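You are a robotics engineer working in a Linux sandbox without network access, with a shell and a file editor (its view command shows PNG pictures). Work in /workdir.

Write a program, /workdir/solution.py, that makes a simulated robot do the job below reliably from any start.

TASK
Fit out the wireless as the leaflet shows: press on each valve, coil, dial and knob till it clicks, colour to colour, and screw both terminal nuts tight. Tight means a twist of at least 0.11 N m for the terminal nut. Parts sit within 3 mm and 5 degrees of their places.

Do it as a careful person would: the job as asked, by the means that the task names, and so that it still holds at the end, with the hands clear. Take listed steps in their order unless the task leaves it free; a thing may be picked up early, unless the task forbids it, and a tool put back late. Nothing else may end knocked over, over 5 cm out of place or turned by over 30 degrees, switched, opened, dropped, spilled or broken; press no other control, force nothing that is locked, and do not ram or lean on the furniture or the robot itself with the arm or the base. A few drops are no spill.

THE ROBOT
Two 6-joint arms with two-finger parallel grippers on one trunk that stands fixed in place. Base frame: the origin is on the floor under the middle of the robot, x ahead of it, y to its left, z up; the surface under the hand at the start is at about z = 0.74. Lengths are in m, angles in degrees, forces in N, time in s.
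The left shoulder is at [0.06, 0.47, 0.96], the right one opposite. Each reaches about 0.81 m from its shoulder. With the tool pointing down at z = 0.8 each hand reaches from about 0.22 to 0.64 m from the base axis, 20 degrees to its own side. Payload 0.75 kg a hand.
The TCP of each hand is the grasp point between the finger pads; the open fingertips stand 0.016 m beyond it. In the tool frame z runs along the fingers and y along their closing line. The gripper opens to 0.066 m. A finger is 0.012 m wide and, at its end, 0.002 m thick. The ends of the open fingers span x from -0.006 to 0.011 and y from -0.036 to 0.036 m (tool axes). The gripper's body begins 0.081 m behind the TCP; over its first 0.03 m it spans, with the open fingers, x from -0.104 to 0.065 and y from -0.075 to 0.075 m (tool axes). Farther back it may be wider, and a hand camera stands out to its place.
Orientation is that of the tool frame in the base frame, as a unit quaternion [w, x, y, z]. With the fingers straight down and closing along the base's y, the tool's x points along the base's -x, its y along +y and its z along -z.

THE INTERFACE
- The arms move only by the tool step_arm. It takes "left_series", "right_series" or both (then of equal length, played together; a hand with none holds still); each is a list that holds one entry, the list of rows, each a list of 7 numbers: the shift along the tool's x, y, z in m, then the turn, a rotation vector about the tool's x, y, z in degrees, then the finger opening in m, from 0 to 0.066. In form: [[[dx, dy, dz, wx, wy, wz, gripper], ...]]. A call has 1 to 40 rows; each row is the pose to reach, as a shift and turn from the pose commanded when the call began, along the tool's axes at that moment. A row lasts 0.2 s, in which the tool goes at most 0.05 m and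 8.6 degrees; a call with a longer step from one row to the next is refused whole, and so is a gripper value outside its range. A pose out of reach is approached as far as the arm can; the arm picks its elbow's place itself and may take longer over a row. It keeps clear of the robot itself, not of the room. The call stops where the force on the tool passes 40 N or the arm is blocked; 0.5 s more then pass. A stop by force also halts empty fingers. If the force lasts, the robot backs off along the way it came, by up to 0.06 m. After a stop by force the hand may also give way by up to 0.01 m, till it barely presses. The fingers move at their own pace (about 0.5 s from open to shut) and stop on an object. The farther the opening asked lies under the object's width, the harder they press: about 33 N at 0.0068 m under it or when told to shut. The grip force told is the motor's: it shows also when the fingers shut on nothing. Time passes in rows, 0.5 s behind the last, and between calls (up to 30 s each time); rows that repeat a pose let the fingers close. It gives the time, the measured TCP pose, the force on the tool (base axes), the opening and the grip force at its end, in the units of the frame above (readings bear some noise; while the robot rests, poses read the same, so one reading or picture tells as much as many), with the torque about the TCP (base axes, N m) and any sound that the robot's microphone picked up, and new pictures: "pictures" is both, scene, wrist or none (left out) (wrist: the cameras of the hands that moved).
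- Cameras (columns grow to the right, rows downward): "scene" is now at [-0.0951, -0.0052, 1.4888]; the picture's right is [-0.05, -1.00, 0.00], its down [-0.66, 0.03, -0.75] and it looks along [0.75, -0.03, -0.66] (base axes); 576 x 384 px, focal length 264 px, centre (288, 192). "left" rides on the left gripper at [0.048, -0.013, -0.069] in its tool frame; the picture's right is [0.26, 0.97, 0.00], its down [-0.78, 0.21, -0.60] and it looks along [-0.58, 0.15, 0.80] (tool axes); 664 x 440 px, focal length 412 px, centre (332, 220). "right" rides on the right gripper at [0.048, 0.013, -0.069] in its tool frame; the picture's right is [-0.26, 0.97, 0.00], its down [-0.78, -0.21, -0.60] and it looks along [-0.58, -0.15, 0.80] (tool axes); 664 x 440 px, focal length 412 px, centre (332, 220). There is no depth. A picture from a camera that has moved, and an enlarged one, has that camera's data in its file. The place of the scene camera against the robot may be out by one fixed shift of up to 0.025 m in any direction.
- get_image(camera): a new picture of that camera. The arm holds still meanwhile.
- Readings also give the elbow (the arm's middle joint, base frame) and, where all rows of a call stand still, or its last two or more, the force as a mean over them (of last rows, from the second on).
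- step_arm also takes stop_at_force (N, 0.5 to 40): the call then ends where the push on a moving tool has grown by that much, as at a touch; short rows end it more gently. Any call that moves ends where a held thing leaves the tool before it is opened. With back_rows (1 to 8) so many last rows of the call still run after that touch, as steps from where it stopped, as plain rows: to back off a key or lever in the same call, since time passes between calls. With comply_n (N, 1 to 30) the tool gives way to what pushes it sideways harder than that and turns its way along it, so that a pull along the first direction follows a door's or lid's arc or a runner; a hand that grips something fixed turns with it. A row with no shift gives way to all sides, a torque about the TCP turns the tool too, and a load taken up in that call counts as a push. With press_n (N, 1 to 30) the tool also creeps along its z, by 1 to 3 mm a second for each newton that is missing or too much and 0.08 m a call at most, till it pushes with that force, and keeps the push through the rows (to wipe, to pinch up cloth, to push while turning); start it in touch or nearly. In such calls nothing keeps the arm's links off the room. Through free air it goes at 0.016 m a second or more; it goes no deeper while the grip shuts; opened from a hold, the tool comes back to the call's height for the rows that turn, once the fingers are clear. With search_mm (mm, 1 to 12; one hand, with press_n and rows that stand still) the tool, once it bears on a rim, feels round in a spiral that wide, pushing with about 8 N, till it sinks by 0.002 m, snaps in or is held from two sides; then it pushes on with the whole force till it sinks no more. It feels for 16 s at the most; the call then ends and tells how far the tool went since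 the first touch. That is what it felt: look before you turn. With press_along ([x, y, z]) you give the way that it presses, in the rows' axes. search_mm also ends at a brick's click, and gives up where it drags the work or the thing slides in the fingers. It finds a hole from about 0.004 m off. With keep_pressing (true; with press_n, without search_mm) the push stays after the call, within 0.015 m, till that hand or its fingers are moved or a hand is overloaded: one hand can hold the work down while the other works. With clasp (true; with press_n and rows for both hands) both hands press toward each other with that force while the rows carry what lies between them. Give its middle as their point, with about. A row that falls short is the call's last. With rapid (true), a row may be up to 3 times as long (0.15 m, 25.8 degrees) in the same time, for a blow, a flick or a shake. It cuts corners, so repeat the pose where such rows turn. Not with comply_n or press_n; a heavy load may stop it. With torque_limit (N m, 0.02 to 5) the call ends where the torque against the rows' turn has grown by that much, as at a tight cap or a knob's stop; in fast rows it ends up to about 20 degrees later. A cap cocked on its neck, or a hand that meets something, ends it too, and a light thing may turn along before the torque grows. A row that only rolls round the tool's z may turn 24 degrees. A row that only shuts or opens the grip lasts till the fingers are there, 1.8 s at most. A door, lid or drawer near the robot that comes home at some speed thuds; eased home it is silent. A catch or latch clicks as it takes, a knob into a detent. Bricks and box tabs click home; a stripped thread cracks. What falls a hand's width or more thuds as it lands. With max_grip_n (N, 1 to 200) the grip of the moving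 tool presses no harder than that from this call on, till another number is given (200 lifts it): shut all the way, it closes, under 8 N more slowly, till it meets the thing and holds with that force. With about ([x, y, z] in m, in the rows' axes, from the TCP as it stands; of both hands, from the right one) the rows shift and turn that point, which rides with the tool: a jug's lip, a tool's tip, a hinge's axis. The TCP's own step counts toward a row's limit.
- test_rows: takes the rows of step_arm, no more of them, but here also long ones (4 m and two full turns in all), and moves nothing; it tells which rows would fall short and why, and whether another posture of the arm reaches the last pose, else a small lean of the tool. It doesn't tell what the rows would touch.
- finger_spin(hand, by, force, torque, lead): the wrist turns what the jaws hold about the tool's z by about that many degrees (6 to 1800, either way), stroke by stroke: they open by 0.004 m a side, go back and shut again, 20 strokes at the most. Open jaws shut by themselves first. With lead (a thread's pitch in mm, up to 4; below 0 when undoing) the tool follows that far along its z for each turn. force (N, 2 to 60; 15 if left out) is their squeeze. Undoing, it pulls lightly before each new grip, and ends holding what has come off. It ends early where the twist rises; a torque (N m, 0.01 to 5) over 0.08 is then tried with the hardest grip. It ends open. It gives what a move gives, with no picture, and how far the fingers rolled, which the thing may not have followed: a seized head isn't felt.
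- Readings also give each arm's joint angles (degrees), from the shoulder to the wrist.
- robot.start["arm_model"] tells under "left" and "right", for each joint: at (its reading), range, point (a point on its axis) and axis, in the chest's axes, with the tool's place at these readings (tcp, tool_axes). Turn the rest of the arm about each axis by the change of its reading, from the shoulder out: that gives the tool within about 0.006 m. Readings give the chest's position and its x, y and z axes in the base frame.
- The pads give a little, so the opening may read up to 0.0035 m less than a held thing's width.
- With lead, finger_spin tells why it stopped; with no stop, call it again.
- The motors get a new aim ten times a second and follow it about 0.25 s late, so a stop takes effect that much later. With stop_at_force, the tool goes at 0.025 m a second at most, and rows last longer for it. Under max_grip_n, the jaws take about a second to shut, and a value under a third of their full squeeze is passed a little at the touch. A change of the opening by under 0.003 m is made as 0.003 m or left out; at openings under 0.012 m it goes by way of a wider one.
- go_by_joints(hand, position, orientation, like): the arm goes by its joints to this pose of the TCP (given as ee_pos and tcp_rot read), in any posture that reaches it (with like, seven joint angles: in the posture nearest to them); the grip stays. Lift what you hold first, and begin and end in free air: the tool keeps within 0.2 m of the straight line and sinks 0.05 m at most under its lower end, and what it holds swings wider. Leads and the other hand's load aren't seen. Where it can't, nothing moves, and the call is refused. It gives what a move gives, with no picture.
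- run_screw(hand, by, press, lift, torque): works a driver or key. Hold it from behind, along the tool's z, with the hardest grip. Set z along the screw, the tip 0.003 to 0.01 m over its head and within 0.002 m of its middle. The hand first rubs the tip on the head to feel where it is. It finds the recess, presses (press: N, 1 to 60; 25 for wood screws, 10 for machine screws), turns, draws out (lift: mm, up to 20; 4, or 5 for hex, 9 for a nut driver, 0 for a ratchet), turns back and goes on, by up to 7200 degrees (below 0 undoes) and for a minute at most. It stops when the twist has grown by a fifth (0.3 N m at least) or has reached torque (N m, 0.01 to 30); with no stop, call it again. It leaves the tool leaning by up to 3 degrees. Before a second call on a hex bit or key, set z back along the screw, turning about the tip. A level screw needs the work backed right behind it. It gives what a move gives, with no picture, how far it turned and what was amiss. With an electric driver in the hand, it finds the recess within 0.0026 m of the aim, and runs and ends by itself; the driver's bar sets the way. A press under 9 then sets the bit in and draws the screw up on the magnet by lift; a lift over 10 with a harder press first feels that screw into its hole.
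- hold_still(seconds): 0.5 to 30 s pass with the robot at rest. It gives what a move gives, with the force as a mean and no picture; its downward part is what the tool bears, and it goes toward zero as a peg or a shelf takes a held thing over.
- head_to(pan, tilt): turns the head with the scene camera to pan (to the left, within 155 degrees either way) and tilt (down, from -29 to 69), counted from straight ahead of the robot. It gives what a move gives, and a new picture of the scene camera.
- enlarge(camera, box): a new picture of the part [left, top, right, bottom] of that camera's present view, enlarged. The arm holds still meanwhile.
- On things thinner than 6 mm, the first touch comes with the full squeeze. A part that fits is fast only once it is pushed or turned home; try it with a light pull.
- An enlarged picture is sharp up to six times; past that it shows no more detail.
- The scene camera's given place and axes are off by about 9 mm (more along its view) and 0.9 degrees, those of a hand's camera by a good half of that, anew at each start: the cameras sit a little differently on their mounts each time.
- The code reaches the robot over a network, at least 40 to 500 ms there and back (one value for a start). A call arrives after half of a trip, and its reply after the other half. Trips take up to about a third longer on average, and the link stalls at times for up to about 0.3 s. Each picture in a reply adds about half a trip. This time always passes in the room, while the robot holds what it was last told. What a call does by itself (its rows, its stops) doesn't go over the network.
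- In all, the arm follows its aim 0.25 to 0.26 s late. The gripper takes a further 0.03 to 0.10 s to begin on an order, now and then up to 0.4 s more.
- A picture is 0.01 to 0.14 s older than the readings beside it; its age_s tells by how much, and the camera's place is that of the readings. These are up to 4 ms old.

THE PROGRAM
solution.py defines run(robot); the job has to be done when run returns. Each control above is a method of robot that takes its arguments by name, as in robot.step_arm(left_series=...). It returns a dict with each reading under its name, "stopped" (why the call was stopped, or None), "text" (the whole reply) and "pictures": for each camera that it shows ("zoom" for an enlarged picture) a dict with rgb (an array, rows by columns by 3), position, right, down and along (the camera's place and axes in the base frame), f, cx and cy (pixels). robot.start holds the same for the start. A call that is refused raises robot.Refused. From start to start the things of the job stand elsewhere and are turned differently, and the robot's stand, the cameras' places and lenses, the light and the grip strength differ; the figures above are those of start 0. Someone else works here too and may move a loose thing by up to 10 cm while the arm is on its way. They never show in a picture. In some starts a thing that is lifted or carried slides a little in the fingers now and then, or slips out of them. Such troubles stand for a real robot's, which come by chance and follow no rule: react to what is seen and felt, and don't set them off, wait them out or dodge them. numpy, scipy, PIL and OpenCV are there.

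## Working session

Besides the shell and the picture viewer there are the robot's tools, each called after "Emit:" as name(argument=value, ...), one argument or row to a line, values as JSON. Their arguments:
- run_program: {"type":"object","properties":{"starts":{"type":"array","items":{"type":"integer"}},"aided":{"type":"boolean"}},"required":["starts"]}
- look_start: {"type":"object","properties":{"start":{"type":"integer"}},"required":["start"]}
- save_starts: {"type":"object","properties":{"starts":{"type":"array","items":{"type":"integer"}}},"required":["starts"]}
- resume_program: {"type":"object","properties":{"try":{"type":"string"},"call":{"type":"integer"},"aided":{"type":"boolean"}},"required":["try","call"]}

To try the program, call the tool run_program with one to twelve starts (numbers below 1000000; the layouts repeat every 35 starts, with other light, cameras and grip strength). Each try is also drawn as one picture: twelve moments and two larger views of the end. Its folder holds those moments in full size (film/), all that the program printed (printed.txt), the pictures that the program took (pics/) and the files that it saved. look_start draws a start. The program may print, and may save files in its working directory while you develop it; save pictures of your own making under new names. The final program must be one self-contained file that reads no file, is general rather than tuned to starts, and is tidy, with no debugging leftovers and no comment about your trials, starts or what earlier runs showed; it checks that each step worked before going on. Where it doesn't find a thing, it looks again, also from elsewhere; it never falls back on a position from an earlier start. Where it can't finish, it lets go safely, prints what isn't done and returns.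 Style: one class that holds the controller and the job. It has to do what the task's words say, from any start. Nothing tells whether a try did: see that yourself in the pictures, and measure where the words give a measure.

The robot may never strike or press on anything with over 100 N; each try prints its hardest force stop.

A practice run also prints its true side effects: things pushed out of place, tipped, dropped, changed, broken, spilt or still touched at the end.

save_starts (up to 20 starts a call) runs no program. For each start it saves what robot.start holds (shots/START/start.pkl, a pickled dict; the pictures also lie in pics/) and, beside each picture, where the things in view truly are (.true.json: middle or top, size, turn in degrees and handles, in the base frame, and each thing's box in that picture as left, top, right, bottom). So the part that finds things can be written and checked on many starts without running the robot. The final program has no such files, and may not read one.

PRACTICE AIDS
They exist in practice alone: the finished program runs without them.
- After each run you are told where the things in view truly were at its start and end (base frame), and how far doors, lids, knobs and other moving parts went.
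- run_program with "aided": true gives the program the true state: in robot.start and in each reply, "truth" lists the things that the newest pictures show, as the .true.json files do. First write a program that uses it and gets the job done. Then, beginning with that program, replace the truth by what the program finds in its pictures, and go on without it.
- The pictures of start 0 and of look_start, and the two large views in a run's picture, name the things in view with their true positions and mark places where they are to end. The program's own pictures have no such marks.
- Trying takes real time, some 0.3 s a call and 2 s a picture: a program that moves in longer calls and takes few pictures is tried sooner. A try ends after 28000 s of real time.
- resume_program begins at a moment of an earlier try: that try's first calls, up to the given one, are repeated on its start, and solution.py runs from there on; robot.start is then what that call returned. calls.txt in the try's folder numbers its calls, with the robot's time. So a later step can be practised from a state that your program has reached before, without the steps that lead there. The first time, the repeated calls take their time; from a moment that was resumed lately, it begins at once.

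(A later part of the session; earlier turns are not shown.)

```bash
cd /workdir; ls; wc -l src/*.py; cat build.sh; cat drop.py; cat devsol.py; cat dev2.py
```

```text
D.pkl
FS.pkl
H33.pkl
H35.pkl
LAB.pkl
M.pkl
M10.pkl
S.pkl
S10.pkl
V.pkl
__pycache__
ba.py
ba2.py
build.sh
c1.py
core.py
dev.py
dev2.py
devsol.py
drop.py
dv.py
ed.py
f1.py
f2.py
f3.py
f4.py
fc.py
fd.py
fe.py
fp.py
fs.py
fu.py
fv.py
fw.py
fx.py
geo.py
hb.py
hf.py
hs.py
hv.py
jump.py
k1.py
k2.py
k3.py
k4.py
k5.py
k6.py
k7.py
kin.py
lay.py
lb.py
le.py
lg.py
looks.pkl
lv.py
mont.py
o1.txt
o2.txt
off.py
p1.py
p2.py
pics
ps.py
q1.py
q10.py
q2.py
q3.py
q4.py
q5.py
q6.py
q7.py
q8.py
q9.py
r1.py
r2.py
rr.sh
runs
safe_034.py
sh.py
shapes.py
shots
sight.py
sol.py
solution.py
src
src_029
src_030
src_035
src_036
st.py
start0
sv.py
t1.py
t10.py
t11.py
t12.py
t13.py
t14.py
t15.py
t2.py
t3.py
t4.py
t5.py
t6.py
t7.py
t8.py
t9.py
tr.sh
u1.py
u2.py
u3.py
u4.py
u5.py
v
vis.py
w1.py
w2.py
w3.py
w4.py
w5.py
w6.py
xp.py
  195 src/a_arm.py
  150 src/b_vis.py
  311 src/c_shapes.py
  242 src/d_motion.py
  206 src/e_sight.py
  110 src/f_find.py
  131 src/g_plan.py
  344 src/h_job.py
    3 src/z_run.py
 1692 total
#!/bin/sh
cd /workdir && cat src/[a-z]_*.py > sol.py
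from dev2 import *
class Drop(Dev):
    junk=()
    def pillars(s,but=None):
        rows=super().pillars(but)
        ex=[[*t['centre'][:2],0.045 if ('valve' in t['name'] or 'coil' in t['name']) else 0.02,TABLE,t['foot_top_z'][1]] for t in s.truth if any(k.kind.name in t['name'] for k in PLACES) and t['tilt']>5 and t['centre'][2]<0.79]
        return np.vstack([rows,np.array(ex).reshape(-1,5)])
    def toss(s,part,rng,wild):
        picks={h:s.grips(h,part,part,True) for h in SIDE}; hand=min(SIDE,key=lambda h:picks[h][0].min())
        k=picks[hand][0].argmin()
        if picks[hand][0][k]>200: s.say('skip',part.kind.name); return
        part=s.inspect(hand,part,picks[hand][1][k]); c,hd=s.grips(hand,part,part,True); k=c.argmin()
        s.reach_for(hand,part,LEANS[k],hd[k]); s.pick_up(hand,part,LEANS[k],hd[k])
        p,R=s.pose(hand); q=shifted(hand,s.posture(hand),p+[-0.02,0,rng.uniform(0.09,0.11)])
        s.move(hand,q)
        if wild: s.roll(hand,rng.choice([-1,1])*rng.uniform(0.6,2.6))
        p,R=s.pose(hand); v=R.T@np.r_[rng.normal(0,0.012,2),0.015]
        s.opening[hand]=WIDEST; s.holder=None
        s.play(hand,[np.r_[v*k,0,0,0] for k in (1,2,3)],inverse(hand,p+R@v*3,R,near=s.aim[hand]))
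        s.aim[hand]=s.joints(hand)+s.lead(hand)
        s.move(hand,shifted(hand,s.posture(hand),s.pose(hand)[0]+0.05*UP)); s.park(hand)
    def run(s):
        s.prepare(); rng=np.random.default_rng(int(s.robot.start['left_ee_pos'][0]*1e4))
        order=[(p.kind,p.t) for p in sorted(s.loose,key=lambda p:-p.t[0])]
        for kind,t in order:
            part=min((p for p in s.loose if p.kind is kind),key=lambda p:np.linalg.norm(p.t-t))
            try: s.toss(part,rng,rng.random()<0.5)
            except RuntimeError as e:
                s.say('fail',e)
                try: s.withdraw()
                except RuntimeError as e: s.say('fail2',e)
        s.park_both(); s.say('VIEWS')
        for v in s.survey_views(): pass
        s.say('CLOSE')
        for t in list(s.truth):
            kind=next((k.kind for k in PLACES if k.kind.name in t['name']),None)
            if kind and t['tilt']>5 and t['centre'][2]>0.74:
                part=Part(kind,np.r_[t['centre'][:2],TABLE],turn(2,0)); hand='left' if part.t[1]>0 else 'right'
                try:
                    for pose in s.vantages(hand,part._replace(kind=DIAL),azimuth(part.t-SHOULDER[hand]))[:2]:
                        s.travel(hand,inverse(hand,*pose)); s.picture(hand)
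                except RuntimeError as e: s.say('fail3',e)
                s.park(hand)
        for t in s.truth:
            if any(k.kind.name in t['name'] for k in PLACES): s.say(t['name'],t['centre'],t['tilt'],t['yaw'])
        s.save()
import sys; sys.path.insert(0,'/workdir')
from dev2 import *
def run(robot): Dev(robot).run()
import pickle,time,atexit,cv2,traceback
import sol
from sol import *
np.set_printoptions(precision=1,suppress=True,linewidth=200)
D=np.radians
_settle=sol.settle
def settle_noted(view,part,mm,deg):
    r=_settle(view,part,mm,deg)
    if mm in(3,5): Dev.me.note('  S%d'%mm,part.kind.name,*(('%.2f'%r[0],(r[1].t-part.t)*1000) if r else ('NONE',)))
    return r
sol.settle=settle_noted
class Dev(Fitter):
    """logs everything; detail goes to trace.txt, only say() is printed"""
    def __init__(s,robot):
        Dev.me=s; s.log=[]; s.n=0; s.truth=robot.start.get('truth') or []; s.tr=open('trace.txt','w')
        super().__init__(robot)
        atexit.register(s.save)
    def save(s): pickle.dump(s.log,open('log.pkl','wb')); s.tr.flush()
    def snapshot(s):
        k=lambda p:(p.kind.name,*p[1:])
        return dict(state=s.state.copy(),doubt=s.doubt.astype(np.float64).copy(),mount=dict(s.mount),aim=dict(s.aim),astray={h:v.copy() for h,v in s.astray.items()},opening=dict(s.opening),last_seen=dict(s.last_seen),holder=s.holder,held=s.held and k(s.held),loose=[k(p) for p in s.loose],fitted=[PLACES.index(p) for p in s.fitted],tight=[PLACES.index(p) for p in s.tight],origin=s.origin and k(s.origin),calibrated=list(s.calibrated),head=s.head and (s.head.t,s.head.R,s.head.f))
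    def note(s,*a): print(s.n,*a,file=s.tr)
    def say(s,*a): print(s.n,*a); s.note(*a)
    def call(s,name,**k):
        before=s.snapshot()
        r=super().call(name,**k); s.n+=1
        if r.get('truth'): s.truth=r['truth']
        by=[f.name for f in traceback.extract_stack()[:-1] if f.filename.endswith('sol.py')]
        e={a:b for a,b in r.items() if a!='pictures'}; e.update(n=s.n,name=name,args=k,before=before,by=by)
        e['cams']={c:dict(p,rgb=cv2.imencode('.jpg',p['rgb'],[cv2.IMWRITE_JPEG_QUALITY,96,cv2.IMWRITE_JPEG_SAMPLING_FACTOR,cv2.IMWRITE_JPEG_SAMPLING_FACTOR_444])[1]) for c,p in (r.get('pictures') or {}).items()}
        s.log.append(e)
        if name=='step_arm':
            h='left' if 'left_series' in k else 'right'; x=''
            if s.holder==h:
                c=s.carrying(); pl=min(PLACES,key=lambda p:np.linalg.norm(s.on_panel(p).t-c.t)); d=(c.t-s.on_panel(pl).t)*1000
                if np.linalg.norm(d)<45: x='off %s tilt %.1f'%(d,np.degrees(np.arccos(min(1,c.R[2,2]))))
            s.note(h[0],'.'.join(b for b in by if b not in('run','fit','send','call','play')),len(k[h+'_series'][0]),'F',np.array(r[h+'_ft_force']),'Tz',r[h+'_wrist_torque'][2],'w',r[h+'_gripper_width'],x,r.get('heard') or '')
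        if r.get('stopped'): (s.note if 'screw' in by or 'search_mm' in k else s.say)('STOP',by[-4:-1],r['stopped'][:200])
        if any('out of reach' in a for a in r): s.note('SHORT')
        if r.get('heard') and r['heard']!='snap': s.say('heard',r['heard'])
        return r
    def see_wireless(s,c,p):
        f=super().see_wireless(c,p); s.fitnote('  W',c,f); return f
    def see_held(s,c,p):
        f=super().see_held(c,p); s.fitnote('  H',c,f); return f
    def fitnote(s,tag,c,f): s.note(tag,c,*(('%.2f/%d'%(f.agree,f.count),f.shift[:3]*1000,np.degrees(f.shift[3:])) if f else ('NONE',)))
    def look(s,place):
        ok=super().look(place); d=s.carrying().t-s.on_panel(place).t; k=s.thing(place.kind.name,s.carrying().t); w=s.thing('wireless'); x=''
        if k and w: x='true %s tilt %s'%((np.r_[k['centre'][:2],k['foot_top_z'][0]]-np.r_[w['centre'][:2],TABLE])*1000-turn(2,D(w['yaw']))@[*place.at,PANEL],k['tilt'])
        s.note('LOOK',d*1000,'tilt %.1f'%np.degrees(np.arccos(min(1,s.carrying().R[2,2]))),x); return ok
    def set_in(s,place,heading,feel):
        if s.flip and (PLACES.index(place)+s.flip)%2: feel=not feel
        ok=super().set_in(place,heading,feel); s.note('SETIN',place.kind.name.replace(' ','_'),'feel' if feel else 'sight',ok); return ok
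    flip=0
    def seems_gone(s,part):
        r=super().seems_gone(part); s.note('GONE?',r); return r
    def forecast(s,places):
        s.quiet=True; c=super().forecast(places); s.quiet=False; return c
    quiet=False
    def plan(s,place):
        g=super().plan(place)
        if not s.quiet: s.note('PLAN',PLACES.index(place),place.kind.name,g.hand,'lean %.0f cost %.0f'%(np.degrees(g.lean),g.cost),g.part.t*1000,g.goal.t*1000)
        return g
    def fit(s,place):
        super().fit(place); s.note('FITTED',place.kind.name)
    def screw(s,place):
        super().screw(place); s.note('TIGHT')
    def prepare(s):
        if s.n: s.note('PREPARE again')
        super().prepare(); m=s.missing()
        (s.say if m else s.note)('missing',[k.name for k in m])
    def attempt(s,step,*a):
        def wrapped(*a):
            try: step(*a)
            except Exception as e: s.say('MISHAP',type(e).__name__,str(e)[:150]); s.mishaps+=1; s.save(); raise
        if s.mishaps>s.patience: return False
        return super().attempt(wrapped,*a)
    mishaps=0; patience=6
    def run(s):
        todo=[p for p in PLACES if p not in s.fitted or (p.kind is NUT and p not in s.tight)]
        if len(todo)==len(PLACES): super().run()
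        else:
            for p in todo:
                s.attempt(s.finish,p)
        s.say('END fitted',len(s.fitted),'tight',len(s.tight),'t',s.reply['t']); s.save()
    def thing(s,name,near=None):
        c=[t for t in s.truth if name in t['name']]
        if near is not None: c.sort(key=lambda t:np.linalg.norm(np.array(t['centre'])[:2]-np.array(near)[:2]))
        return c[0] if c else None
    def resume(s,run,start,n):
        import glob
        L=pickle.load(open(glob.glob(f'/workdir/runs/{run:03d}_start{start}/log.pkl')[0],'rb')); L={e['n']:e for e in L}; b=L[n+1]['before']
        K={p.kind.name:p.kind for p in PLACES}; P=lambda p:Part(K[p[0]],*p[1:])
        for k in ('state','doubt','mount','aim','astray','opening','last_seen','holder'): setattr(s,k,b[k])
        s.held=b['held'] and P(b['held']); s.loose=[P(p) for p in b['loose']]; s.fitted=[PLACES[i] for i in b['fitted']]; s.tight=[PLACES[i] for i in b['tight']]
        s.origin=b.get('origin') and P(b['origin']); s.calibrated=b.get('calibrated',list(SIDE)); s.ready=True
        s.head=b['head'] and View(None,*b['head'],0,{}); s.n=n
        s.reply=[e for k,e in L.items() if k<=n and 'left_ee_pos' in e][-1]
        s.robot.start['pictures']=pickle.load(open(f'/workdir/shots/{start%35}/start.pkl','rb'))['pictures']
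        return s
```

```bash
cd /workdir; cat src/h_job.py
```

```text
    # ------------------------------------------------------------ handling the parts

    def bring(self, goal, height=0.0):
        """The posture that has the held part that high over where goal stands."""
        (_, t, R), near = self.in_hand(), self.posture(self.holder)
        if np.linalg.norm(self.carrying().t - goal.t) > 0.05:
            return inverse(self.holder, goal.t + height * UP, goal.R @ R.T, t)
        return inverse(self.holder, goal.t + height * UP, goal.R @ R.T, t, 1.0 if goal.kind.flat else 0.02, near)

    def take(self, grasp):
        """Pick a part up as planned; gives where it is to go."""
        _, hand, part, lean, heading, goal, _ = grasp
        kind = part.kind
        place = next((place for place in PLACES if np.linalg.norm(self.on_panel(place).t - goal.t) < 0.012), None)
        for again in (False, True):
            part = self.inspect(hand, part, heading)
            pick, put = self.grips(hand, part, part, True), self.grips(hand, goal, place, place is None)
            cost, _, _, lean, heading, _, turned = self.transfer(hand, part, pick, goal, put)
            if cost == np.inf:
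                raise RuntimeError(f"the {hand} hand cannot get at the {kind.name}")
            self.reach_for(hand, part, *self.hold_on(part, lean, heading))
            if again or not kind.tall or not self.seems_gone(part):
                break
        self.wary[hand] += 4 * (np.abs(LEANS - lean) < 0.1)
        self.pick_up(hand, part, *self.hold_on(part, lean, heading))
        return goal._replace(R=turned)

    def reach_for(self, hand, part, pinch, R):
        """Bring the open hand over a part."""
        p, kind = self.grip_pose(part, pinch, R)[0], part.kind
        self.opening[hand], self.last_grip = min(WIDEST, kind.width + 0.016), part.t
        self.travel(hand, inverse(hand, p + (kind.pillars[0][2] / 1000 - kind.grip + 0.025) * way_up(R), R))

    def pick_up(self, hand, part, pinch, R):
        """Lower the hand round the part under it, by sight, and lift that."""
        p, kind = self.grip_pose(part, pinch, R)[0], part.kind
        self.loose = [other for other in self.loose if other is not part]
        self.move(hand, inverse(hand, p + 0.013 * way_up(R), R, near=self.posture(hand)), step=0.006)
        for height in (0.005, 0.0):
            agree, seen = settle(self.view(hand, self.picture(hand)), part, 3, 5) or (0, None)
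            if seen and agree < (0.2 if kind.tall or kind.fall else 0.35):
                raise RuntimeError(f"the {kind.name} is no longer where it was")
            if agree > 0.5:
                part = seen
            self.nudge(hand, PINCH, part.t + part.R @ pinch + height * way_up(R))
        self.close_on(hand, part)
        self.origin = Part(kind, np.r_[part.t[:2], TABLE], self.carrying().R)
        self.move(hand, shifted(hand, self.posture(hand), self.pose(hand)[0] + 0.02 * UP), step=0.006)
        self.check_grip()
        self.see_held(hand, self.picture(hand))

    def close_on(self, hand, part):
        """Shut the fingers on a part that rests between them."""
        kind = part.kind
        self.set_fingers(hand, 0.0)
        if abs(self.width(hand) - kind.width) > 0.006:
            raise RuntimeError(f"the {kind.name} is not in the fingers")
        p, R = self.pose(hand)
        axes = part.R if kind.fall else turn(2, azimuth(R[:, 1]) - np.pi / 2 * (1 + kind.flat))
        pinch = np.array(kind.fall.pinch) if kind.fall else kind.grip * UP
        self.holder, self.held = hand, Part(kind, R.T @ (part.t + axes @ pinch - p) * [1, 0, 1] - R.T @ axes @ pinch, R.T @ axes)
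        self.state[IN_HAND] = 0
        self.loosen()

    def regrip(self, hand, place):
        """Take a fresh hold of the part that sits loose on a place."""
        part = self.on_panel(place, place.kind.home + 0.001)
        self.ease(hand)
        for _ in range(2):
            self.nudge(hand, PINCH, part.t + (part.kind.grip + 0.003) * UP)
        self.close_on(hand, part)

    def loosen(self):
        """Allow for the part having shifted and pivoted between the pads."""
        lever = carried(self.in_hand().t - PINCH)
        self.forget(IN_HAND, lever @ spread([2.5, 0.5, 2.5], [1, 4, 1]) @ lever.T)

    def check_grip(self):
        if self.holder and self.width(self.holder) < self.held.kind.width - 0.008:
            self.last_grip, self.holder = self.carrying().t, None
            raise RuntimeError(f"the {self.held.kind.name} has slipped out")

    def let_go(self):
        """Open the fingers round the held part; gives it as it stands."""
        hand, part = self.holder, self.carrying()
        self.ease(hand, 0.8)
        self.set_fingers(hand, part.kind.width + 0.009)
        self.holder = None
        return part

    def set_down(self, goal):
        """Stand the held part on the table."""
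        hand = self.holder
        self.travel(hand, self.bring(goal, 0.015))
        self.loosen()
        self.see_held(hand, self.picture(hand))
        self.move(hand, self.bring(goal, 0.008), step=0.004)
        for height in (0.003, -0.002):
            self.nudge(hand, self.in_hand().t, goal.t + height * UP, touch=height < 0)
        kind, t, R = self.let_go()
        self.loose.append(Part(kind, np.r_[t[:2], TABLE], turn(2, azimuth(R[:, 0]))))
        self.park(hand)

    def stand_up(self, part):
        """Turn a fallen part over, step by step, till it is seen to stand."""
        for _ in range(5):
            hand = min(SIDE, key=lambda hand: np.linalg.norm(part.t - SHOULDER[hand]))
            cost, R, end = self.righting(hand, part)
            if cost == np.inf:
                raise RuntimeError(f"the fallen {part.kind.name} cannot be got at")
            pinch = part.kind.fall.pinch + LIFT
            self.reach_for(hand, part, pinch, R)
            self.pick_up(hand, part, pinch, R)
            kind, t, axes = self.in_hand()
            self.set_down(Part(kind, end[0] + end[1] @ (t - PINCH), end[1] @ axes))
            part = self.examine(self.loose[-1])
            if part is None:
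                raise RuntimeError(f"the {kind.name} is not where it was put")
            if not part.kind.fall:
                return
        raise RuntimeError(f"the {kind.name} does not stand up")

    def watch(self, place, choice):
        """Bring the free hand to one of the poses in which its camera sees a place from beside the hand that works there."""
        hand, target, pillars = OTHER[self.holder], self.on_panel(place, 0.012).t, self.pillars(place)
        p, R = self.pose(self.holder)
        busy, sunk = p + hand_points(self.holder, self.width(self.holder)) @ R.T, self.carrying().t - target
        busy, own, options = np.vstack([busy - sunk + k * UP for k in (0, 0.025)]), hand_points(hand, WIDEST), []
        for distance, lean, swing in lattice([0.2, 0.25, 0.3], [0.25, 0.5], np.radians(np.arange(-75, 76, 15))):
            at, axes = self.viewpoint(hand, target, distance, lean, azimuth(target - SHOULDER[hand]) + swing)
            points, sight = at + own @ axes.T, np.linspace(target, at + axes @ MOUNT[hand][0], 16)[2:]
            gaps = np.array([cdist(points, busy).min() - 0.03, self.clearance(points, pillars) - 0.02,
                             cdist(sight, busy).min() - 0.005, self.clearance(sight, pillars)])
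            cost = (np.maximum(0, 0.02 - gaps) ** 2).sum() / 0.005**2 + 3 * np.cos(azimuth(axes[:, 1]) - azimuth(R[:, 1])) ** 2
            if gaps[:2].min() > 0 and stretch(hand, at, axes) < 0.59:
                options.append((cost + 20 * distance + swing**2 + seed(hand, at, axes)[3] ** 2, swing, (at, axes)))
        poses = best_apart(options, 12)
        if not poses:
            raise RuntimeError("there is no room for the other hand to watch")
        self.opening[hand] = WIDEST
        self.park(hand)
        self.travel(hand, inverse(hand, *poses[choice % len(poses)]))

    def look(self, place):
        """Look at the wireless and the held part from two or three sides, till a camera sees both."""
        self.check_grip()
        for push in PUSHES:
            self.loosen()
            self.jostle(push, self.holder)
            seen = []
            for camera, zoom in ((self.holder, 1.0), (OTHER[self.holder], 1.8), ("scene", 6.0)):
                if camera != "scene" or place.kind.tall or not all(seen[0]):
                    picture = self.picture(camera, self.carrying().t + 0.01 * UP, zoom)
                    wireless = self.see_wireless(camera, picture)
                    seen.append([wireless, (camera != "scene" or place.kind.tall) and self.see_held(camera, picture)])
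            if any(map(all, seen)):
                return
        if not all(map(any, zip(*seen))):
            raise RuntimeError(f"the {place.kind.name} and its place are not both to be seen")

    def set_in(self, place, turned, feel):
        """Lower the held part onto its place, by sight alone or also by feel; tells whether it is seen to have gone on."""
        hand, kind = self.holder, place.kind

        def goal():
            part = self.on_panel(place, kind.meets)
            return part._replace(R=part.R @ turned)

        def lower(height):
            self.nudge(hand, self.in_hand().t, goal().t + height * UP, touch=height < 0.001)
            return self.carrying().t - goal().t

        self.move(hand, self.bring(goal(), 0.02), self.bring(goal(), 0.015), step=0.004)
        lower(min(0.008, (self.carrying().t - goal().t)[2] - 0.002))
        self.look(place)
        off = self.carrying().t - goal().t
        for _ in range(4):
            if off[2] < 0.001 or off[2] < 0.0045 and np.linalg.norm(off[:2]) < 0.0006:
                break
            off = lower(min(0.0035, off[2] - 0.001))
        if feel:
            self.feel(hand)
        else:
            lower(-0.0025)
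            lower(-0.0065)
        self.look(place)
        off = self.carrying().t - goal().t
        return off[2] < (-0.003 if kind is NUT else -0.0015) and np.linalg.norm(off[:2]) < 0.0045

    def press(self, place, clicks):
        """Press the held part home and let go, if need be with fresh holds; tells whether a click followed that many earlier ones."""
        hand = self.holder
        for _ in range(3):
            for _ in range(12):
                force, height = self.reply[hand + "_ft_force"][2], (self.carrying().t - self.on_panel(place).t)[2]
                if self.clicks > clicks or force > (33 if height < 0.006 else 14) or self.push(hand, self.carrying().t, 3.0)["stopped"]:
                    break
            if self.clicks <= clicks and not -0.02 < height < 0.004:
                break
            self.let_go()
            if self.clicks > clicks:
                return True
            self.regrip(hand, place)
        return False

    def fit(self, place):
        """Fetch a part for a place and put it on."""
        if not any(part.kind is place.kind for part in self.loose):
            for part in self.loose:
                if part.kind.name == place.kind.name:
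                    self.stand_up(part)
                    break
        for _ in range(3):
            goal = self.take(self.plan(place))
            if goal.t[2] > TABLE + 0.02:
                break
            self.set_down(goal)
        else:
            raise RuntimeError(f"the {place.kind.name} cannot be brought to its place")
        hand, clicks, turned = self.holder, self.clicks, self.wireless()[1].T @ goal.R
        self.travel(hand, self.bring(goal, place.kind.meets - place.kind.home + 0.026))
        self.watch(place, 0)
        self.look(place)
        for attempt in range(6):
            if attempt % 2:
                self.watch(place, attempt // 2 + 1)
            if self.set_in(place, turned, attempt in (2, 4)) and (self.let_go() if place.kind is NUT else self.press(place, clicks)):
                return self.fitted.append(place)
        raise RuntimeError(f"the {place.kind.name} does not go onto its place")

    def sight_wireless(self, hand):
        """Take a hand's bearings on the wireless; gives the view."""
        picture = self.picture(hand)
        for push in PUSHES:
            self.jostle(push, hand)
            if self.see_wireless(hand, picture):
                return blinded(self.view(hand, picture), self.hands_in(hand))
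        raise RuntimeError("the wireless is not where it was")

    def grip_nut(self, hand, place, tip, angle):
        """Roll the open hand to an angle and shut it on the nut that sits on a post, with the point tip on the nut's axis."""
        self.set_fingers(hand, 0.04)
        self.roll(hand, angle - self.aim[hand][5])
        if abs(angle) < 0.5:
            self.sight_wireless(hand)
        for _ in range(3):
            (p, R), target = self.pose(hand), self.on_panel(place, 0.016).t
            if np.linalg.norm((p + R @ tip - target) * [1, 1, 0.8]) < 0.002:
                break
            self.nudge(hand, tip, target)
            self.ease(hand)
        self.set_fingers(hand, 0.0)
        if abs(self.width(hand) - NUT.width) > 0.004:
            raise RuntimeError("the terminal nut is not in the fingers")

    def tighten(self, hand):
        """Turn a gripped nut on in small steps; gives the twist that was reached, which includes the wrist's friction."""
        twists = [0.0, 0.0]
        while np.mean(twists[-2:]) < TIGHT and twists[-1] < 1.3 * TIGHT and self.aim[hand][5] < 0.5:
            twists.append(-np.dot(self.roll(hand, 0.05)[hand + "_wrist_torque"], self.pose(hand)[1][:, 2]))
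        return max(np.mean(sorted(twists)[-2:]), max(twists) / 1.3)

    def screw(self, place):
        """Turn the nut that sits on a post down till it is tight."""
        nut, tip = self.on_panel(place, 0.016).t, PINCH * [0, 0, 1]
        hand = min(SIDE, key=lambda hand: np.linalg.norm(nut - SHOULDER[hand]))
        upright = (tool_axes(azimuth(nut - SHOULDER[hand]), lean) for lean in np.arange(0, 0.6, 0.01))
        R = next(R for R in upright if stretch(hand, nut - R @ tip, R) < 0.592)
        self.opening[hand] = 0.044
        self.travel(hand, inverse(hand, nut + 0.04 * UP, R, tip))
        agree, seen = settle(self.sight_wireless(hand), self.on_panel(place, 0.009), 3, 0) or (0, None)
        if seen and agree < 0.4:
            self.fitted.remove(place)
            raise RuntimeError("the terminal nut is not on its post")
        self.move(hand, inverse(hand, self.on_panel(place, 0.022).t, R, tip), step=0.004)
        enough = TIGHT
        for _ in range(18):
            self.grip_nut(hand, place, tip, -STROKE / 2)
            if self.roll(hand, STROKE, torque_limit=0.08)["stopped"]:
                self.grip_nut(hand, place, PINCH, -0.3)
                twist = self.tighten(hand)
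                if twist >= enough:
                    self.set_fingers(hand, 0.044)
                    return self.tight.append(place)
                enough = 0.8 * TIGHT if twist > 0.8 * TIGHT else TIGHT
        raise RuntimeError("the terminal nut does not get tight")

    # ------------------------------------------------------------ the job

    def withdraw(self):
        """Put back what is held, and take both hands away."""
        for hand in SIDE:
            if hand != self.holder and self.opening[hand] == 0:
                self.set_fingers(hand, self.width(hand) + 0.012)
            q, (p, _) = self.posture(hand), self.pose(hand)
            if p[2] < 0.93:
                self.move(hand, shifted(hand, q, np.r_[p[:2], 0.95]), step=0.012)
            if hand != self.holder:
                self.park(hand)
        if self.holder:
            self.check_grip()
            self.set_down(self.origin)

    def prepare(self):
        """Empty the hands, learn the errors of the arms, and find everything."""
        self.withdraw()
        for hand in SIDE:
            if hand not in self.calibrated:
                self.see_fingers(hand)
                self.find_wireless()
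                self.calibrate(hand)
        self.survey()
        self.ready = True

    def finish(self, place):
        if place not in self.fitted:
            self.fit(place)
        if place.kind is NUT:
            self.park_both()
            self.screw(place)

    def attempt(self, step, *args):
        """Take a step of the job, starting afresh after each mishap; tells whether it worked."""
        for _ in range(8):
            try:
                if not self.ready:
                    self.prepare()
                self.park_both()
                step(*args)
                return True
            except (RuntimeError, self.robot.Refused) as mishap:
                print(f"Mishap: {mishap}.")
                self.ready = False
        return False

    def run(self):
        for place in self.in_order():
            self.attempt(self.finish, place)
            self.wary = {hand: 0 * LEANS for hand in SIDE}
        self.attempt(self.withdraw)
        undone = [f"{place.kind.name} not fitted" for place in PLACES if place not in self.fitted]
        undone += ["terminal nut not tight" for place in self.fitted if place.kind is NUT and place not in self.tight]
        print("Not done: " + "; ".join(undone) + "." if undone else "The wireless is fitted out.")
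```

```bash
cd /workdir; cat src/a_arm.py src/b_vis.py
```

```text
"""Fits out the valve wireless in the leaflet's order: nuts, knobs, dials, coils, valves.

Everything is found by fitting outlines to the edges in the pictures. A Kalman filter keeps track of the
arms' joint errors, the hand cameras, the wireless and the part in the hand. Lengths are in metres and
angles in radians, but outlines, pillars and places on the wireless are drawn in millimetres.
"""
from collections import namedtuple
from functools import partial
from itertools import combinations

import cv2
import numpy as np
from scipy.optimize import linear_sum_assignment
from scipy.spatial.distance import cdist
from scipy.spatial.transform import Rotation

# ---------------------------------------------------------------- the arms

TABLE = 0.74
UP = np.array([0.0, 0.0, 1.0])
SIDE = {"left": 1, "right": -1}
OTHER = {"left": "right", "right": "left"}
SHOULDER = {hand: np.array([0.06, 0.47 * side, 0.96]) for hand, side in SIDE.items()}
UPPER_ARM, FOREARM, HAND = np.array([0.05955, 0.0, 0.3]), 0.3, 0.19974
STRAIGHTEST, LOWEST = np.radians(21), np.radians(68.7)
STIFFNESS = np.degrees([2.5, 3.1, 2.8, 0.7, 1.15, np.inf])
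SAG = np.radians([0.0, 0.4, 1.9, 0.0, 0.0, 0.0])
LEVEL_MOVES = np.array([[1, 0, 0], [0, 1, 0], [0, 0, 1], [0, 0, 0], [0, -1, -1], [0, 0, 0.0]])
ROLL = np.eye(6)[5]
WIDEST = 0.066


def turn(axis, angle):
    c, s = np.cos(angle), np.sin(angle)
    i, j = (axis + 1) % 3, (axis + 2) % 3
    R = np.eye(3)
    R[i, i] = R[j, j] = c
    R[j, i], R[i, j] = s, -s
    return R


def exp(v):
    return cv2.Rodrigues(np.array(v, float))[0]


def log(R):
    return Rotation.from_matrix(R).as_rotvec()


def azimuth(v):
    return np.arctan2(v[1], v[0])


def half_turns_off(angle):
    """The angle less the nearest whole number of half turns."""
    return (angle + np.pi / 2) % np.pi - np.pi / 2


def tool_axes(heading, lean):
    """A tool frame that points down, leaning by lean towards heading, with the camera below."""
    return turn(2, heading) @ turn(1, np.pi - lean)


def way_up(R):
    """The way up along the pads of a tool with these axes."""
    return UP - R[2, 1] * R[:, 1]


def forward(hand, q):
    """TCP position, tool axes and the 6 x 6 Jacobian at joint angles q."""
    p, R, axes, points = SHOULDER[hand], np.eye(3), [], []
    links = (None, UPPER_ARM, FOREARM * UP, None, None, HAND * UP)
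    for axis, angle, link in zip((2, 1, 1, 2, 1, 2), q, links):
        R = R @ turn(axis, angle)
        axes.append(R[:, axis])
        points.append(p)
        if link is not None:
            p = p + R @ link
    return p, R, np.r_[np.cross(axes, p - np.array(points)).T, np.transpose(axes)]


def carried(lever):
    """Maps a shift and turn at one point to the shift and turn that they bring about at lever from it."""
    M = np.eye(6)
    M[:3, 3:] = np.cross(np.eye(3), lever).T
    return M


def stretch(hand, p, R):
    """How far the wrist is from the shoulder at a tool pose."""
    return np.linalg.norm(p - HAND * R[:, 2] - SHOULDER[hand])


def joint_step(A, miss, q, damping):
    """The least-squares step of the joints that leaves the elbow bent."""
    N, pull = A.T @ A + damping * np.eye(A.shape[1]), A.T @ miss
    if q[2] + np.linalg.solve(N, pull)[2] < STRAIGHTEST:
        N[2, 2] += 1e3
        pull[2] += 1e3 * (STRAIGHTEST - q[2])
    step = np.linalg.solve(N, pull)
    return step / max(1.0, np.abs(step).max() / 0.2)


def seed(hand, p, R):
    """Closed-form joint angles for a tool pose, with the elbow up and the forearm rolled as little as may be."""
    w = p - HAND * R[:, 2] - SHOULDER[hand]
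    a, b, crook = np.linalg.norm(UPPER_ARM), FOREARM, np.arctan2(UPPER_ARM[0], UPPER_ARM[2])
    bend = np.arccos(np.clip((w @ w - a * a - b * b) / (2 * a * b), -1, 0.98))
    raised = np.arctan2(np.hypot(w[0], w[1]), w[2]) - np.arctan2(b * np.sin(bend), a + b * np.cos(bend))
    M = (turn(2, azimuth(w)) @ turn(1, raised + bend)).T @ R
    side = 1.0 if M[0, 2] >= 0 else -1.0
    roll = azimuth(side * M[:, 2]) * min(1.0, np.hypot(M[0, 2], M[1, 2]) / 0.1)
    pitch = side * np.arccos(np.clip(M[2, 2], -1, 1))
    M = (turn(2, roll) @ turn(1, pitch)).T @ M
    return np.array([azimuth(w), raised - crook, bend + crook, roll, pitch, azimuth(M[:, 0])])


def inverse(hand, p, R, tip=np.zeros(3), firm=1.0, near=None):
    """Joint angles that put the point tip of the tool at p and turn the tool to R.

    firm weighs the heading about the vertical, which a round part leaves nearly free.
    """
    q = seed(hand, p - R @ tip, R) if near is None else near.copy()
    forearm_roll, up = q[3], R.T @ UP
    for _ in range(30):
        at, axes, J = forward(hand, q)
        J = carried(axes @ tip) @ J
        level = np.cross(axes @ up, UP)
        spin = log(R @ (exp(level) @ axes).T)[2]
        weights = np.array([1, 1, 1, 0.1, 0.1, 0.03 * firm, 0.001])
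        A = np.r_[J, [np.eye(6)[3]]] * weights[:, None]
        miss = np.r_[p - at - axes @ tip, level[:2], spin, forearm_roll - q[3]] * weights
        step = joint_step(A, miss, q, 1e-7)
        q += step
        if np.abs(step).max() < 1e-5:
            break
    return q


def shifted(hand, q, p):
    """The posture q with its TCP brought to p by waist, shoulder and elbow, while the tool keeps its lean."""
    for _ in range(12):
        at, _, J = forward(hand, q)
        if np.linalg.norm(p - at) < 2e-5:
            break
        q = q + LEVEL_MOVES @ joint_step(J[:3] @ LEVEL_MOVES, p - at, q, 1e-4)
    return q


def between(hand, q0, q1, step):
    """Postures along a straight line of the TCP from q0 to q1, at most step apart."""
    (p0, R0, _), (p1, R1, _) = forward(hand, q0), forward(hand, q1)
    swing = max(np.linalg.norm(log(R1 @ R0.T)), np.abs(q1 - q0).max() * 0.7)
    n = int(max(1, np.ceil(np.linalg.norm(p1 - p0) / step), np.ceil(swing / (3.2 * step))))
    return [shifted(hand, q0 + k * (q1 - q0), p0 + k * (p1 - p0)) for k in np.arange(1, n + 1) / n]


def sag(hand, q):
    """How far the arm's weight draws each joint from where it is told to be."""
    return -SAG * forward(hand, q)[2][2]


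def friction(hand, q):
    """By how much each joint's aim has to lead it before it moves, backward and forward."""
    reach = np.linalg.norm((forward(hand, q)[0] - SHOULDER[hand])[:2])
    return np.radians([[-0.2, -1.94 * reach, -0.48, -0.15, -0.24, -0.12], [0.2, reach, 0.42, 0.15, 0.24, 0.12]])


def leading(hand, last, aim, path):
    """The aims that draw the joints along a path from the posture last, each leading its joint by the friction."""
    lead, aims = aim - last, []
    for q in path:
        low, high = friction(hand, q)
        lead = np.clip(np.clip(lead, low, high) + (q - last) * (high - low) / np.radians(0.12), low, high)
        aims.append(q + lead)
        last = q
    return aims


def lattice(xs, ys, zs):
    return np.array(np.meshgrid(xs, ys, zs)).reshape(3, -1).T


def hand_points(hand, opening):
    """Points on the skin of the hand, in the tool frame."""
    finger = [lattice(np.linspace(-1.5 - 0.37 * d, 8.3 + 0.2 * d, 3), [0.1 * d, min(2 + 0.44 * d, 36)], [16 - d])
              for d in (0, 8, 17, 27, 38, 50, 64, 80)]
    finger = np.vstack(finger) + [0, opening * 500, 0]
    rail = lattice([-35, -13, 9, 30], np.linspace(-76, 76, 9), [-81, -112])
    camera = lattice([45, 65], -SIDE[hand] * np.array([5, 24]), [-70, -92])
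    bracket = lattice([-104, -70], [-25, 0, 25], [-81, -125])
    wrist = lattice([-36, 0, 36], [-36, 0, 36], [-140, -170, -200, -235])
    return np.vstack([finger, finger * [1, -1, 1], rail, camera, bracket, wrist]) / 1000


# ---------------------------------------------------------------- fitting outlines to pictures

View = namedtuple("View", "rgb t R f c fields")
Fit = namedtuple("Fit", "t R shift weight agree count")
MOUNT = {hand: (np.array([0.0478, -0.0129 * side, -0.0693]),
                np.array([[0.2558 * side, -0.7758, -0.5767], [0.9667, 0.2055 * side, 0.1524 * side], [0.0, -0.5965, 0.8026]]))
         for hand, side in SIDE.items()}
WIDE, NARROW = (12, 8, 5, 4, 4), (5, 4, 4)
LIGHT, DARK, ANY = (0.33, 0.33, 0.33), (-0.33, -0.33, -0.33), (0, 0, 0)


def view_of(picture, t=None, R=None):
    if t is None:
        t, R = np.array(picture["position"]), np.transpose([picture["right"], picture["down"], picture["along"]])
    U, _, V = np.linalg.svd(R)
    rgb = cv2.GaussianBlur(np.asarray(picture["rgb"], np.float32), (0, 0), 0.8)
    return View(rgb, t, U @ V, picture["f"], np.array([picture["cx"], picture["cy"]]) - 0.5, {})


def project(view, points):
    seen = (points - view.t) @ view.R
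    return view.c + view.f * seen[..., :2] / np.maximum(seen[..., 2:], 1e-3)


def inside(view, pixels, margin=0):
    return ((pixels > 3 - margin) & (pixels < np.array(view.rgb.shape[1::-1]) - 4 + margin)).all(-1)


def sample(view, pixels):
    x, y = np.float32(pixels).reshape(-1, pixels.shape[-2], 2).transpose(2, 0, 1)
    return cv2.remap(view.rgb, x, y, cv2.INTER_LINEAR, borderMode=cv2.BORDER_REPLICATE).reshape(*pixels.shape[:-1], 3)


def blinded(view, hulls):
    """The view without what lies behind each of these clouds of points."""
    rgb = view.rgb.copy()
    for points in hulls:
        points = points[(points - view.t) @ view.R[:, 2] > 0.01]
        if len(points) > 2:
            cv2.fillConvexPoly(rgb, cv2.convexHull(np.int32(project(view, points))), (np.nan,) * 3)
    return view._replace(rgb=rgb, fields={})


def spread(mm, degrees):
    """The covariance of a shift and a turn."""
    return np.diag(np.r_[np.ones(3) * mm / 1000, np.ones(3) * np.radians(degrees)] ** 2)


def edges_in(view, outline, t, R, margin=0):
    """Points, pixels, inward normals and colours of the outline of a thing at t, R, as far as the view shows it."""
    table = outline((view.t - t) @ R * 1000)
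    points = t + table[:, :3] @ R.T / 1000
    pixels = project(view, points)
    along, inward = (project(view, points + table[:, k:k + 3] @ R.T * 1e-4) - pixels for k in (3, 6))
    normals = along[:, ::-1] * [-1, 1] / (np.linalg.norm(along, axis=1)[:, None] + 1e-12)
    normals *= np.sign((normals * inward).sum(1))[:, None]
    seen = inside(view, pixels, margin)
    if not margin:
        seen[seen] = np.isfinite(view.rgb[pixels[seen, 1].astype(int), pixels[seen, 0].astype(int), 0])
    return points[seen], pixels[seen], normals[seen], table[seen, 9:]


def leverage(view, points, pixels, normals, t):
    """How far each edge point goes along its normal as the thing shifts, and as it turns about t."""
    push = np.transpose([((project(view, points + e * 1e-5) - pixels) * normals).sum(1) for e in np.eye(3)]) * 1e5
    return np.c_[push, np.cross(points - t, push)]


def slope_field(view, colour, cell):
    """The ways in which a colour rises across the picture, at every cell-th pixel and within a blank border."""
    if (colour, cell) not in view.fields:
        level = cv2.GaussianBlur(view.rgb @ np.float32(colour if any(colour) else LIGHT), (0, 0), cell * 0.7)
        slopes = np.nan_to_num(np.stack(np.gradient(level[::cell, ::cell], axis=(1, 0)), 2))
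        slopes /= np.linalg.norm(slopes, axis=2)[..., None] + 5
        view.fields[colour, cell] = np.pad(slopes, [(100, 100), (100, 100), (0, 0)])
    return view.fields[colour, cell]


def vote(view, outline, t, R, doubt, reach, trials=np.zeros((1, 6))):
    """Slide the outline over the picture by up to reach pixels; gives the votes for the best shift and turn, and that."""
    cell = int(max(2, np.ceil(reach / 24)))
    r, best = int(np.ceil(reach / cell)), (0.0, np.zeros(6))
    for x in trials:
        points, pixels, normals, colours = edges_in(view, outline, t + x[:3], exp(x[3:]) @ R, r * cell)
        votes = np.zeros((2 * r + 1, 2 * r + 1), np.float32)
        corners = np.round(pixels / cell).astype(int) + 100 - r
        for (u, v), normal, colour in zip(corners, np.float32(normals), map(tuple, colours)):
            match = slope_field(view, colour, cell)[v:v + 2 * r + 1, u:u + 2 * r + 1] @ normal
            match = np.maximum(match, 0 if any(colour) else -match)
            votes += match * match * match
        if votes.max() > best[0]:
            slide = np.array(np.unravel_index(votes.argmax(), votes.shape)[::-1]) - r
            J = leverage(view, points, pixels, normals, t + x[:3]) / cell
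            best = votes.max(), x + np.linalg.solve(J.T @ J + np.linalg.inv(doubt), J.T @ (normals @ slide))
    return best


def colour_steps(view, pixels, normals, colours, span):
    """Offsets and weights of the steps in colour within span pixels to either side of each edge point."""
    k = np.arange(-span - 2, span + 3)
    profile = sample(view, pixels[:, None] + k[:, None] * normals[:, None])
    change = np.nan_to_num(profile[:, 2:] - profile[:, :-2]) / 2
    slope = np.where(colours.any(1)[:, None], (change * colours[:, None]).sum(2), np.linalg.norm(change, axis=2) / 2)
    a, b, c = slope[:, :-2], slope[:, 1:-1], slope[:, 2:]
    peak = (b > a) & (b >= c) & (b > 1.5)
    offsets = k[2:-2] + np.where(peak, 0.5 * (a - c) / np.minimum(a - 2 * b + c, -1e-6), 0)
    return offsets, peak * b**2 / (b**2 + 25) * (b / np.maximum(b.max(1, keepdims=True), 1e-3)) ** 2


def align(sights, t0, R0, doubt, start=np.zeros(6), spans=WIDE):
    """Fit a thing's pose to its edges in (view, outline) pairs; doubt is the covariance of its shift and turn."""
    x, firm = start, np.linalg.inv(doubt)
    for span in spans:
        t, R, found = t0 + x[:3], exp(x[3:]) @ R0, []
        for view, outline in sights:
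            points, pixels, normals, colours = edges_in(view, outline, t, R)
            if len(points):
                found.append((leverage(view, points, pixels, normals, t), *colour_steps(view, pixels, normals, colours, span)))
        if not found:
            return Fit(t0, R0, np.zeros(6), np.zeros((6, 6)), 0.0, 0)
        J, offsets, weights = map(np.concatenate, zip(*found))
        step = np.zeros(6)
        for width in np.geomspace(span / 2, max(span / 6, 0.9), 8):
            share = weights * np.exp(-0.5 * ((offsets - (J @ step)[:, None]) / width) ** 2)
            total = share.sum(1)
            w = total / (total + 0.15)
            weight = J.T @ (J * w[:, None]) / width**2
            pull = J.T @ (w * (share * offsets).sum(1) / (total + 1e-9)) / width**2
            step = np.linalg.solve(weight + firm, pull - firm @ x)
        x = x + step
    return Fit(t0 + x[:3], exp(x[3:]) @ R0, x, weight, w.mean(), len(w))


def locate(view, outline, t, R, doubt, least):
    """Fit a thing's pose from as far off as its doubt allows; gives None unless that many of its points fit."""
    points, pixels, normals, _ = edges_in(view, outline, t, R)
    if len(points) < least:
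        return None
    J = leverage(view, points, pixels, normals, t)
    blur = np.sqrt(((J @ doubt) * J).sum(1).mean())
    fits = [align([(view, outline)], t, R, doubt, spans=spans) for spans in (WIDE, NARROW)]
    if blur > 3:
        roll = np.r_[np.cross(view.R[:, 2], t - points.mean(0)), view.R[:, 2]]
        wide = min(4.0, 2 * np.degrees(np.sqrt(roll[3:] @ doubt[3:, 3:] @ roll[3:])) // 1.5)
        trials = np.outer(np.radians(1.5) * np.arange(-wide, wide + 1), roll)
        fits.append(align([(view, outline)], t, R, doubt, vote(view, outline, t, R, doubt, min(96, 2.5 * blur), trials)[1], WIDE[1:]))
    fits = [fit for fit in fits if fit.count >= least and fit.shift @ np.linalg.solve(doubt, fit.shift) < max(12, fit.count / 4)]
    return max(fits, key=lambda fit: fit.agree * fit.count**0.25, default=None)
```

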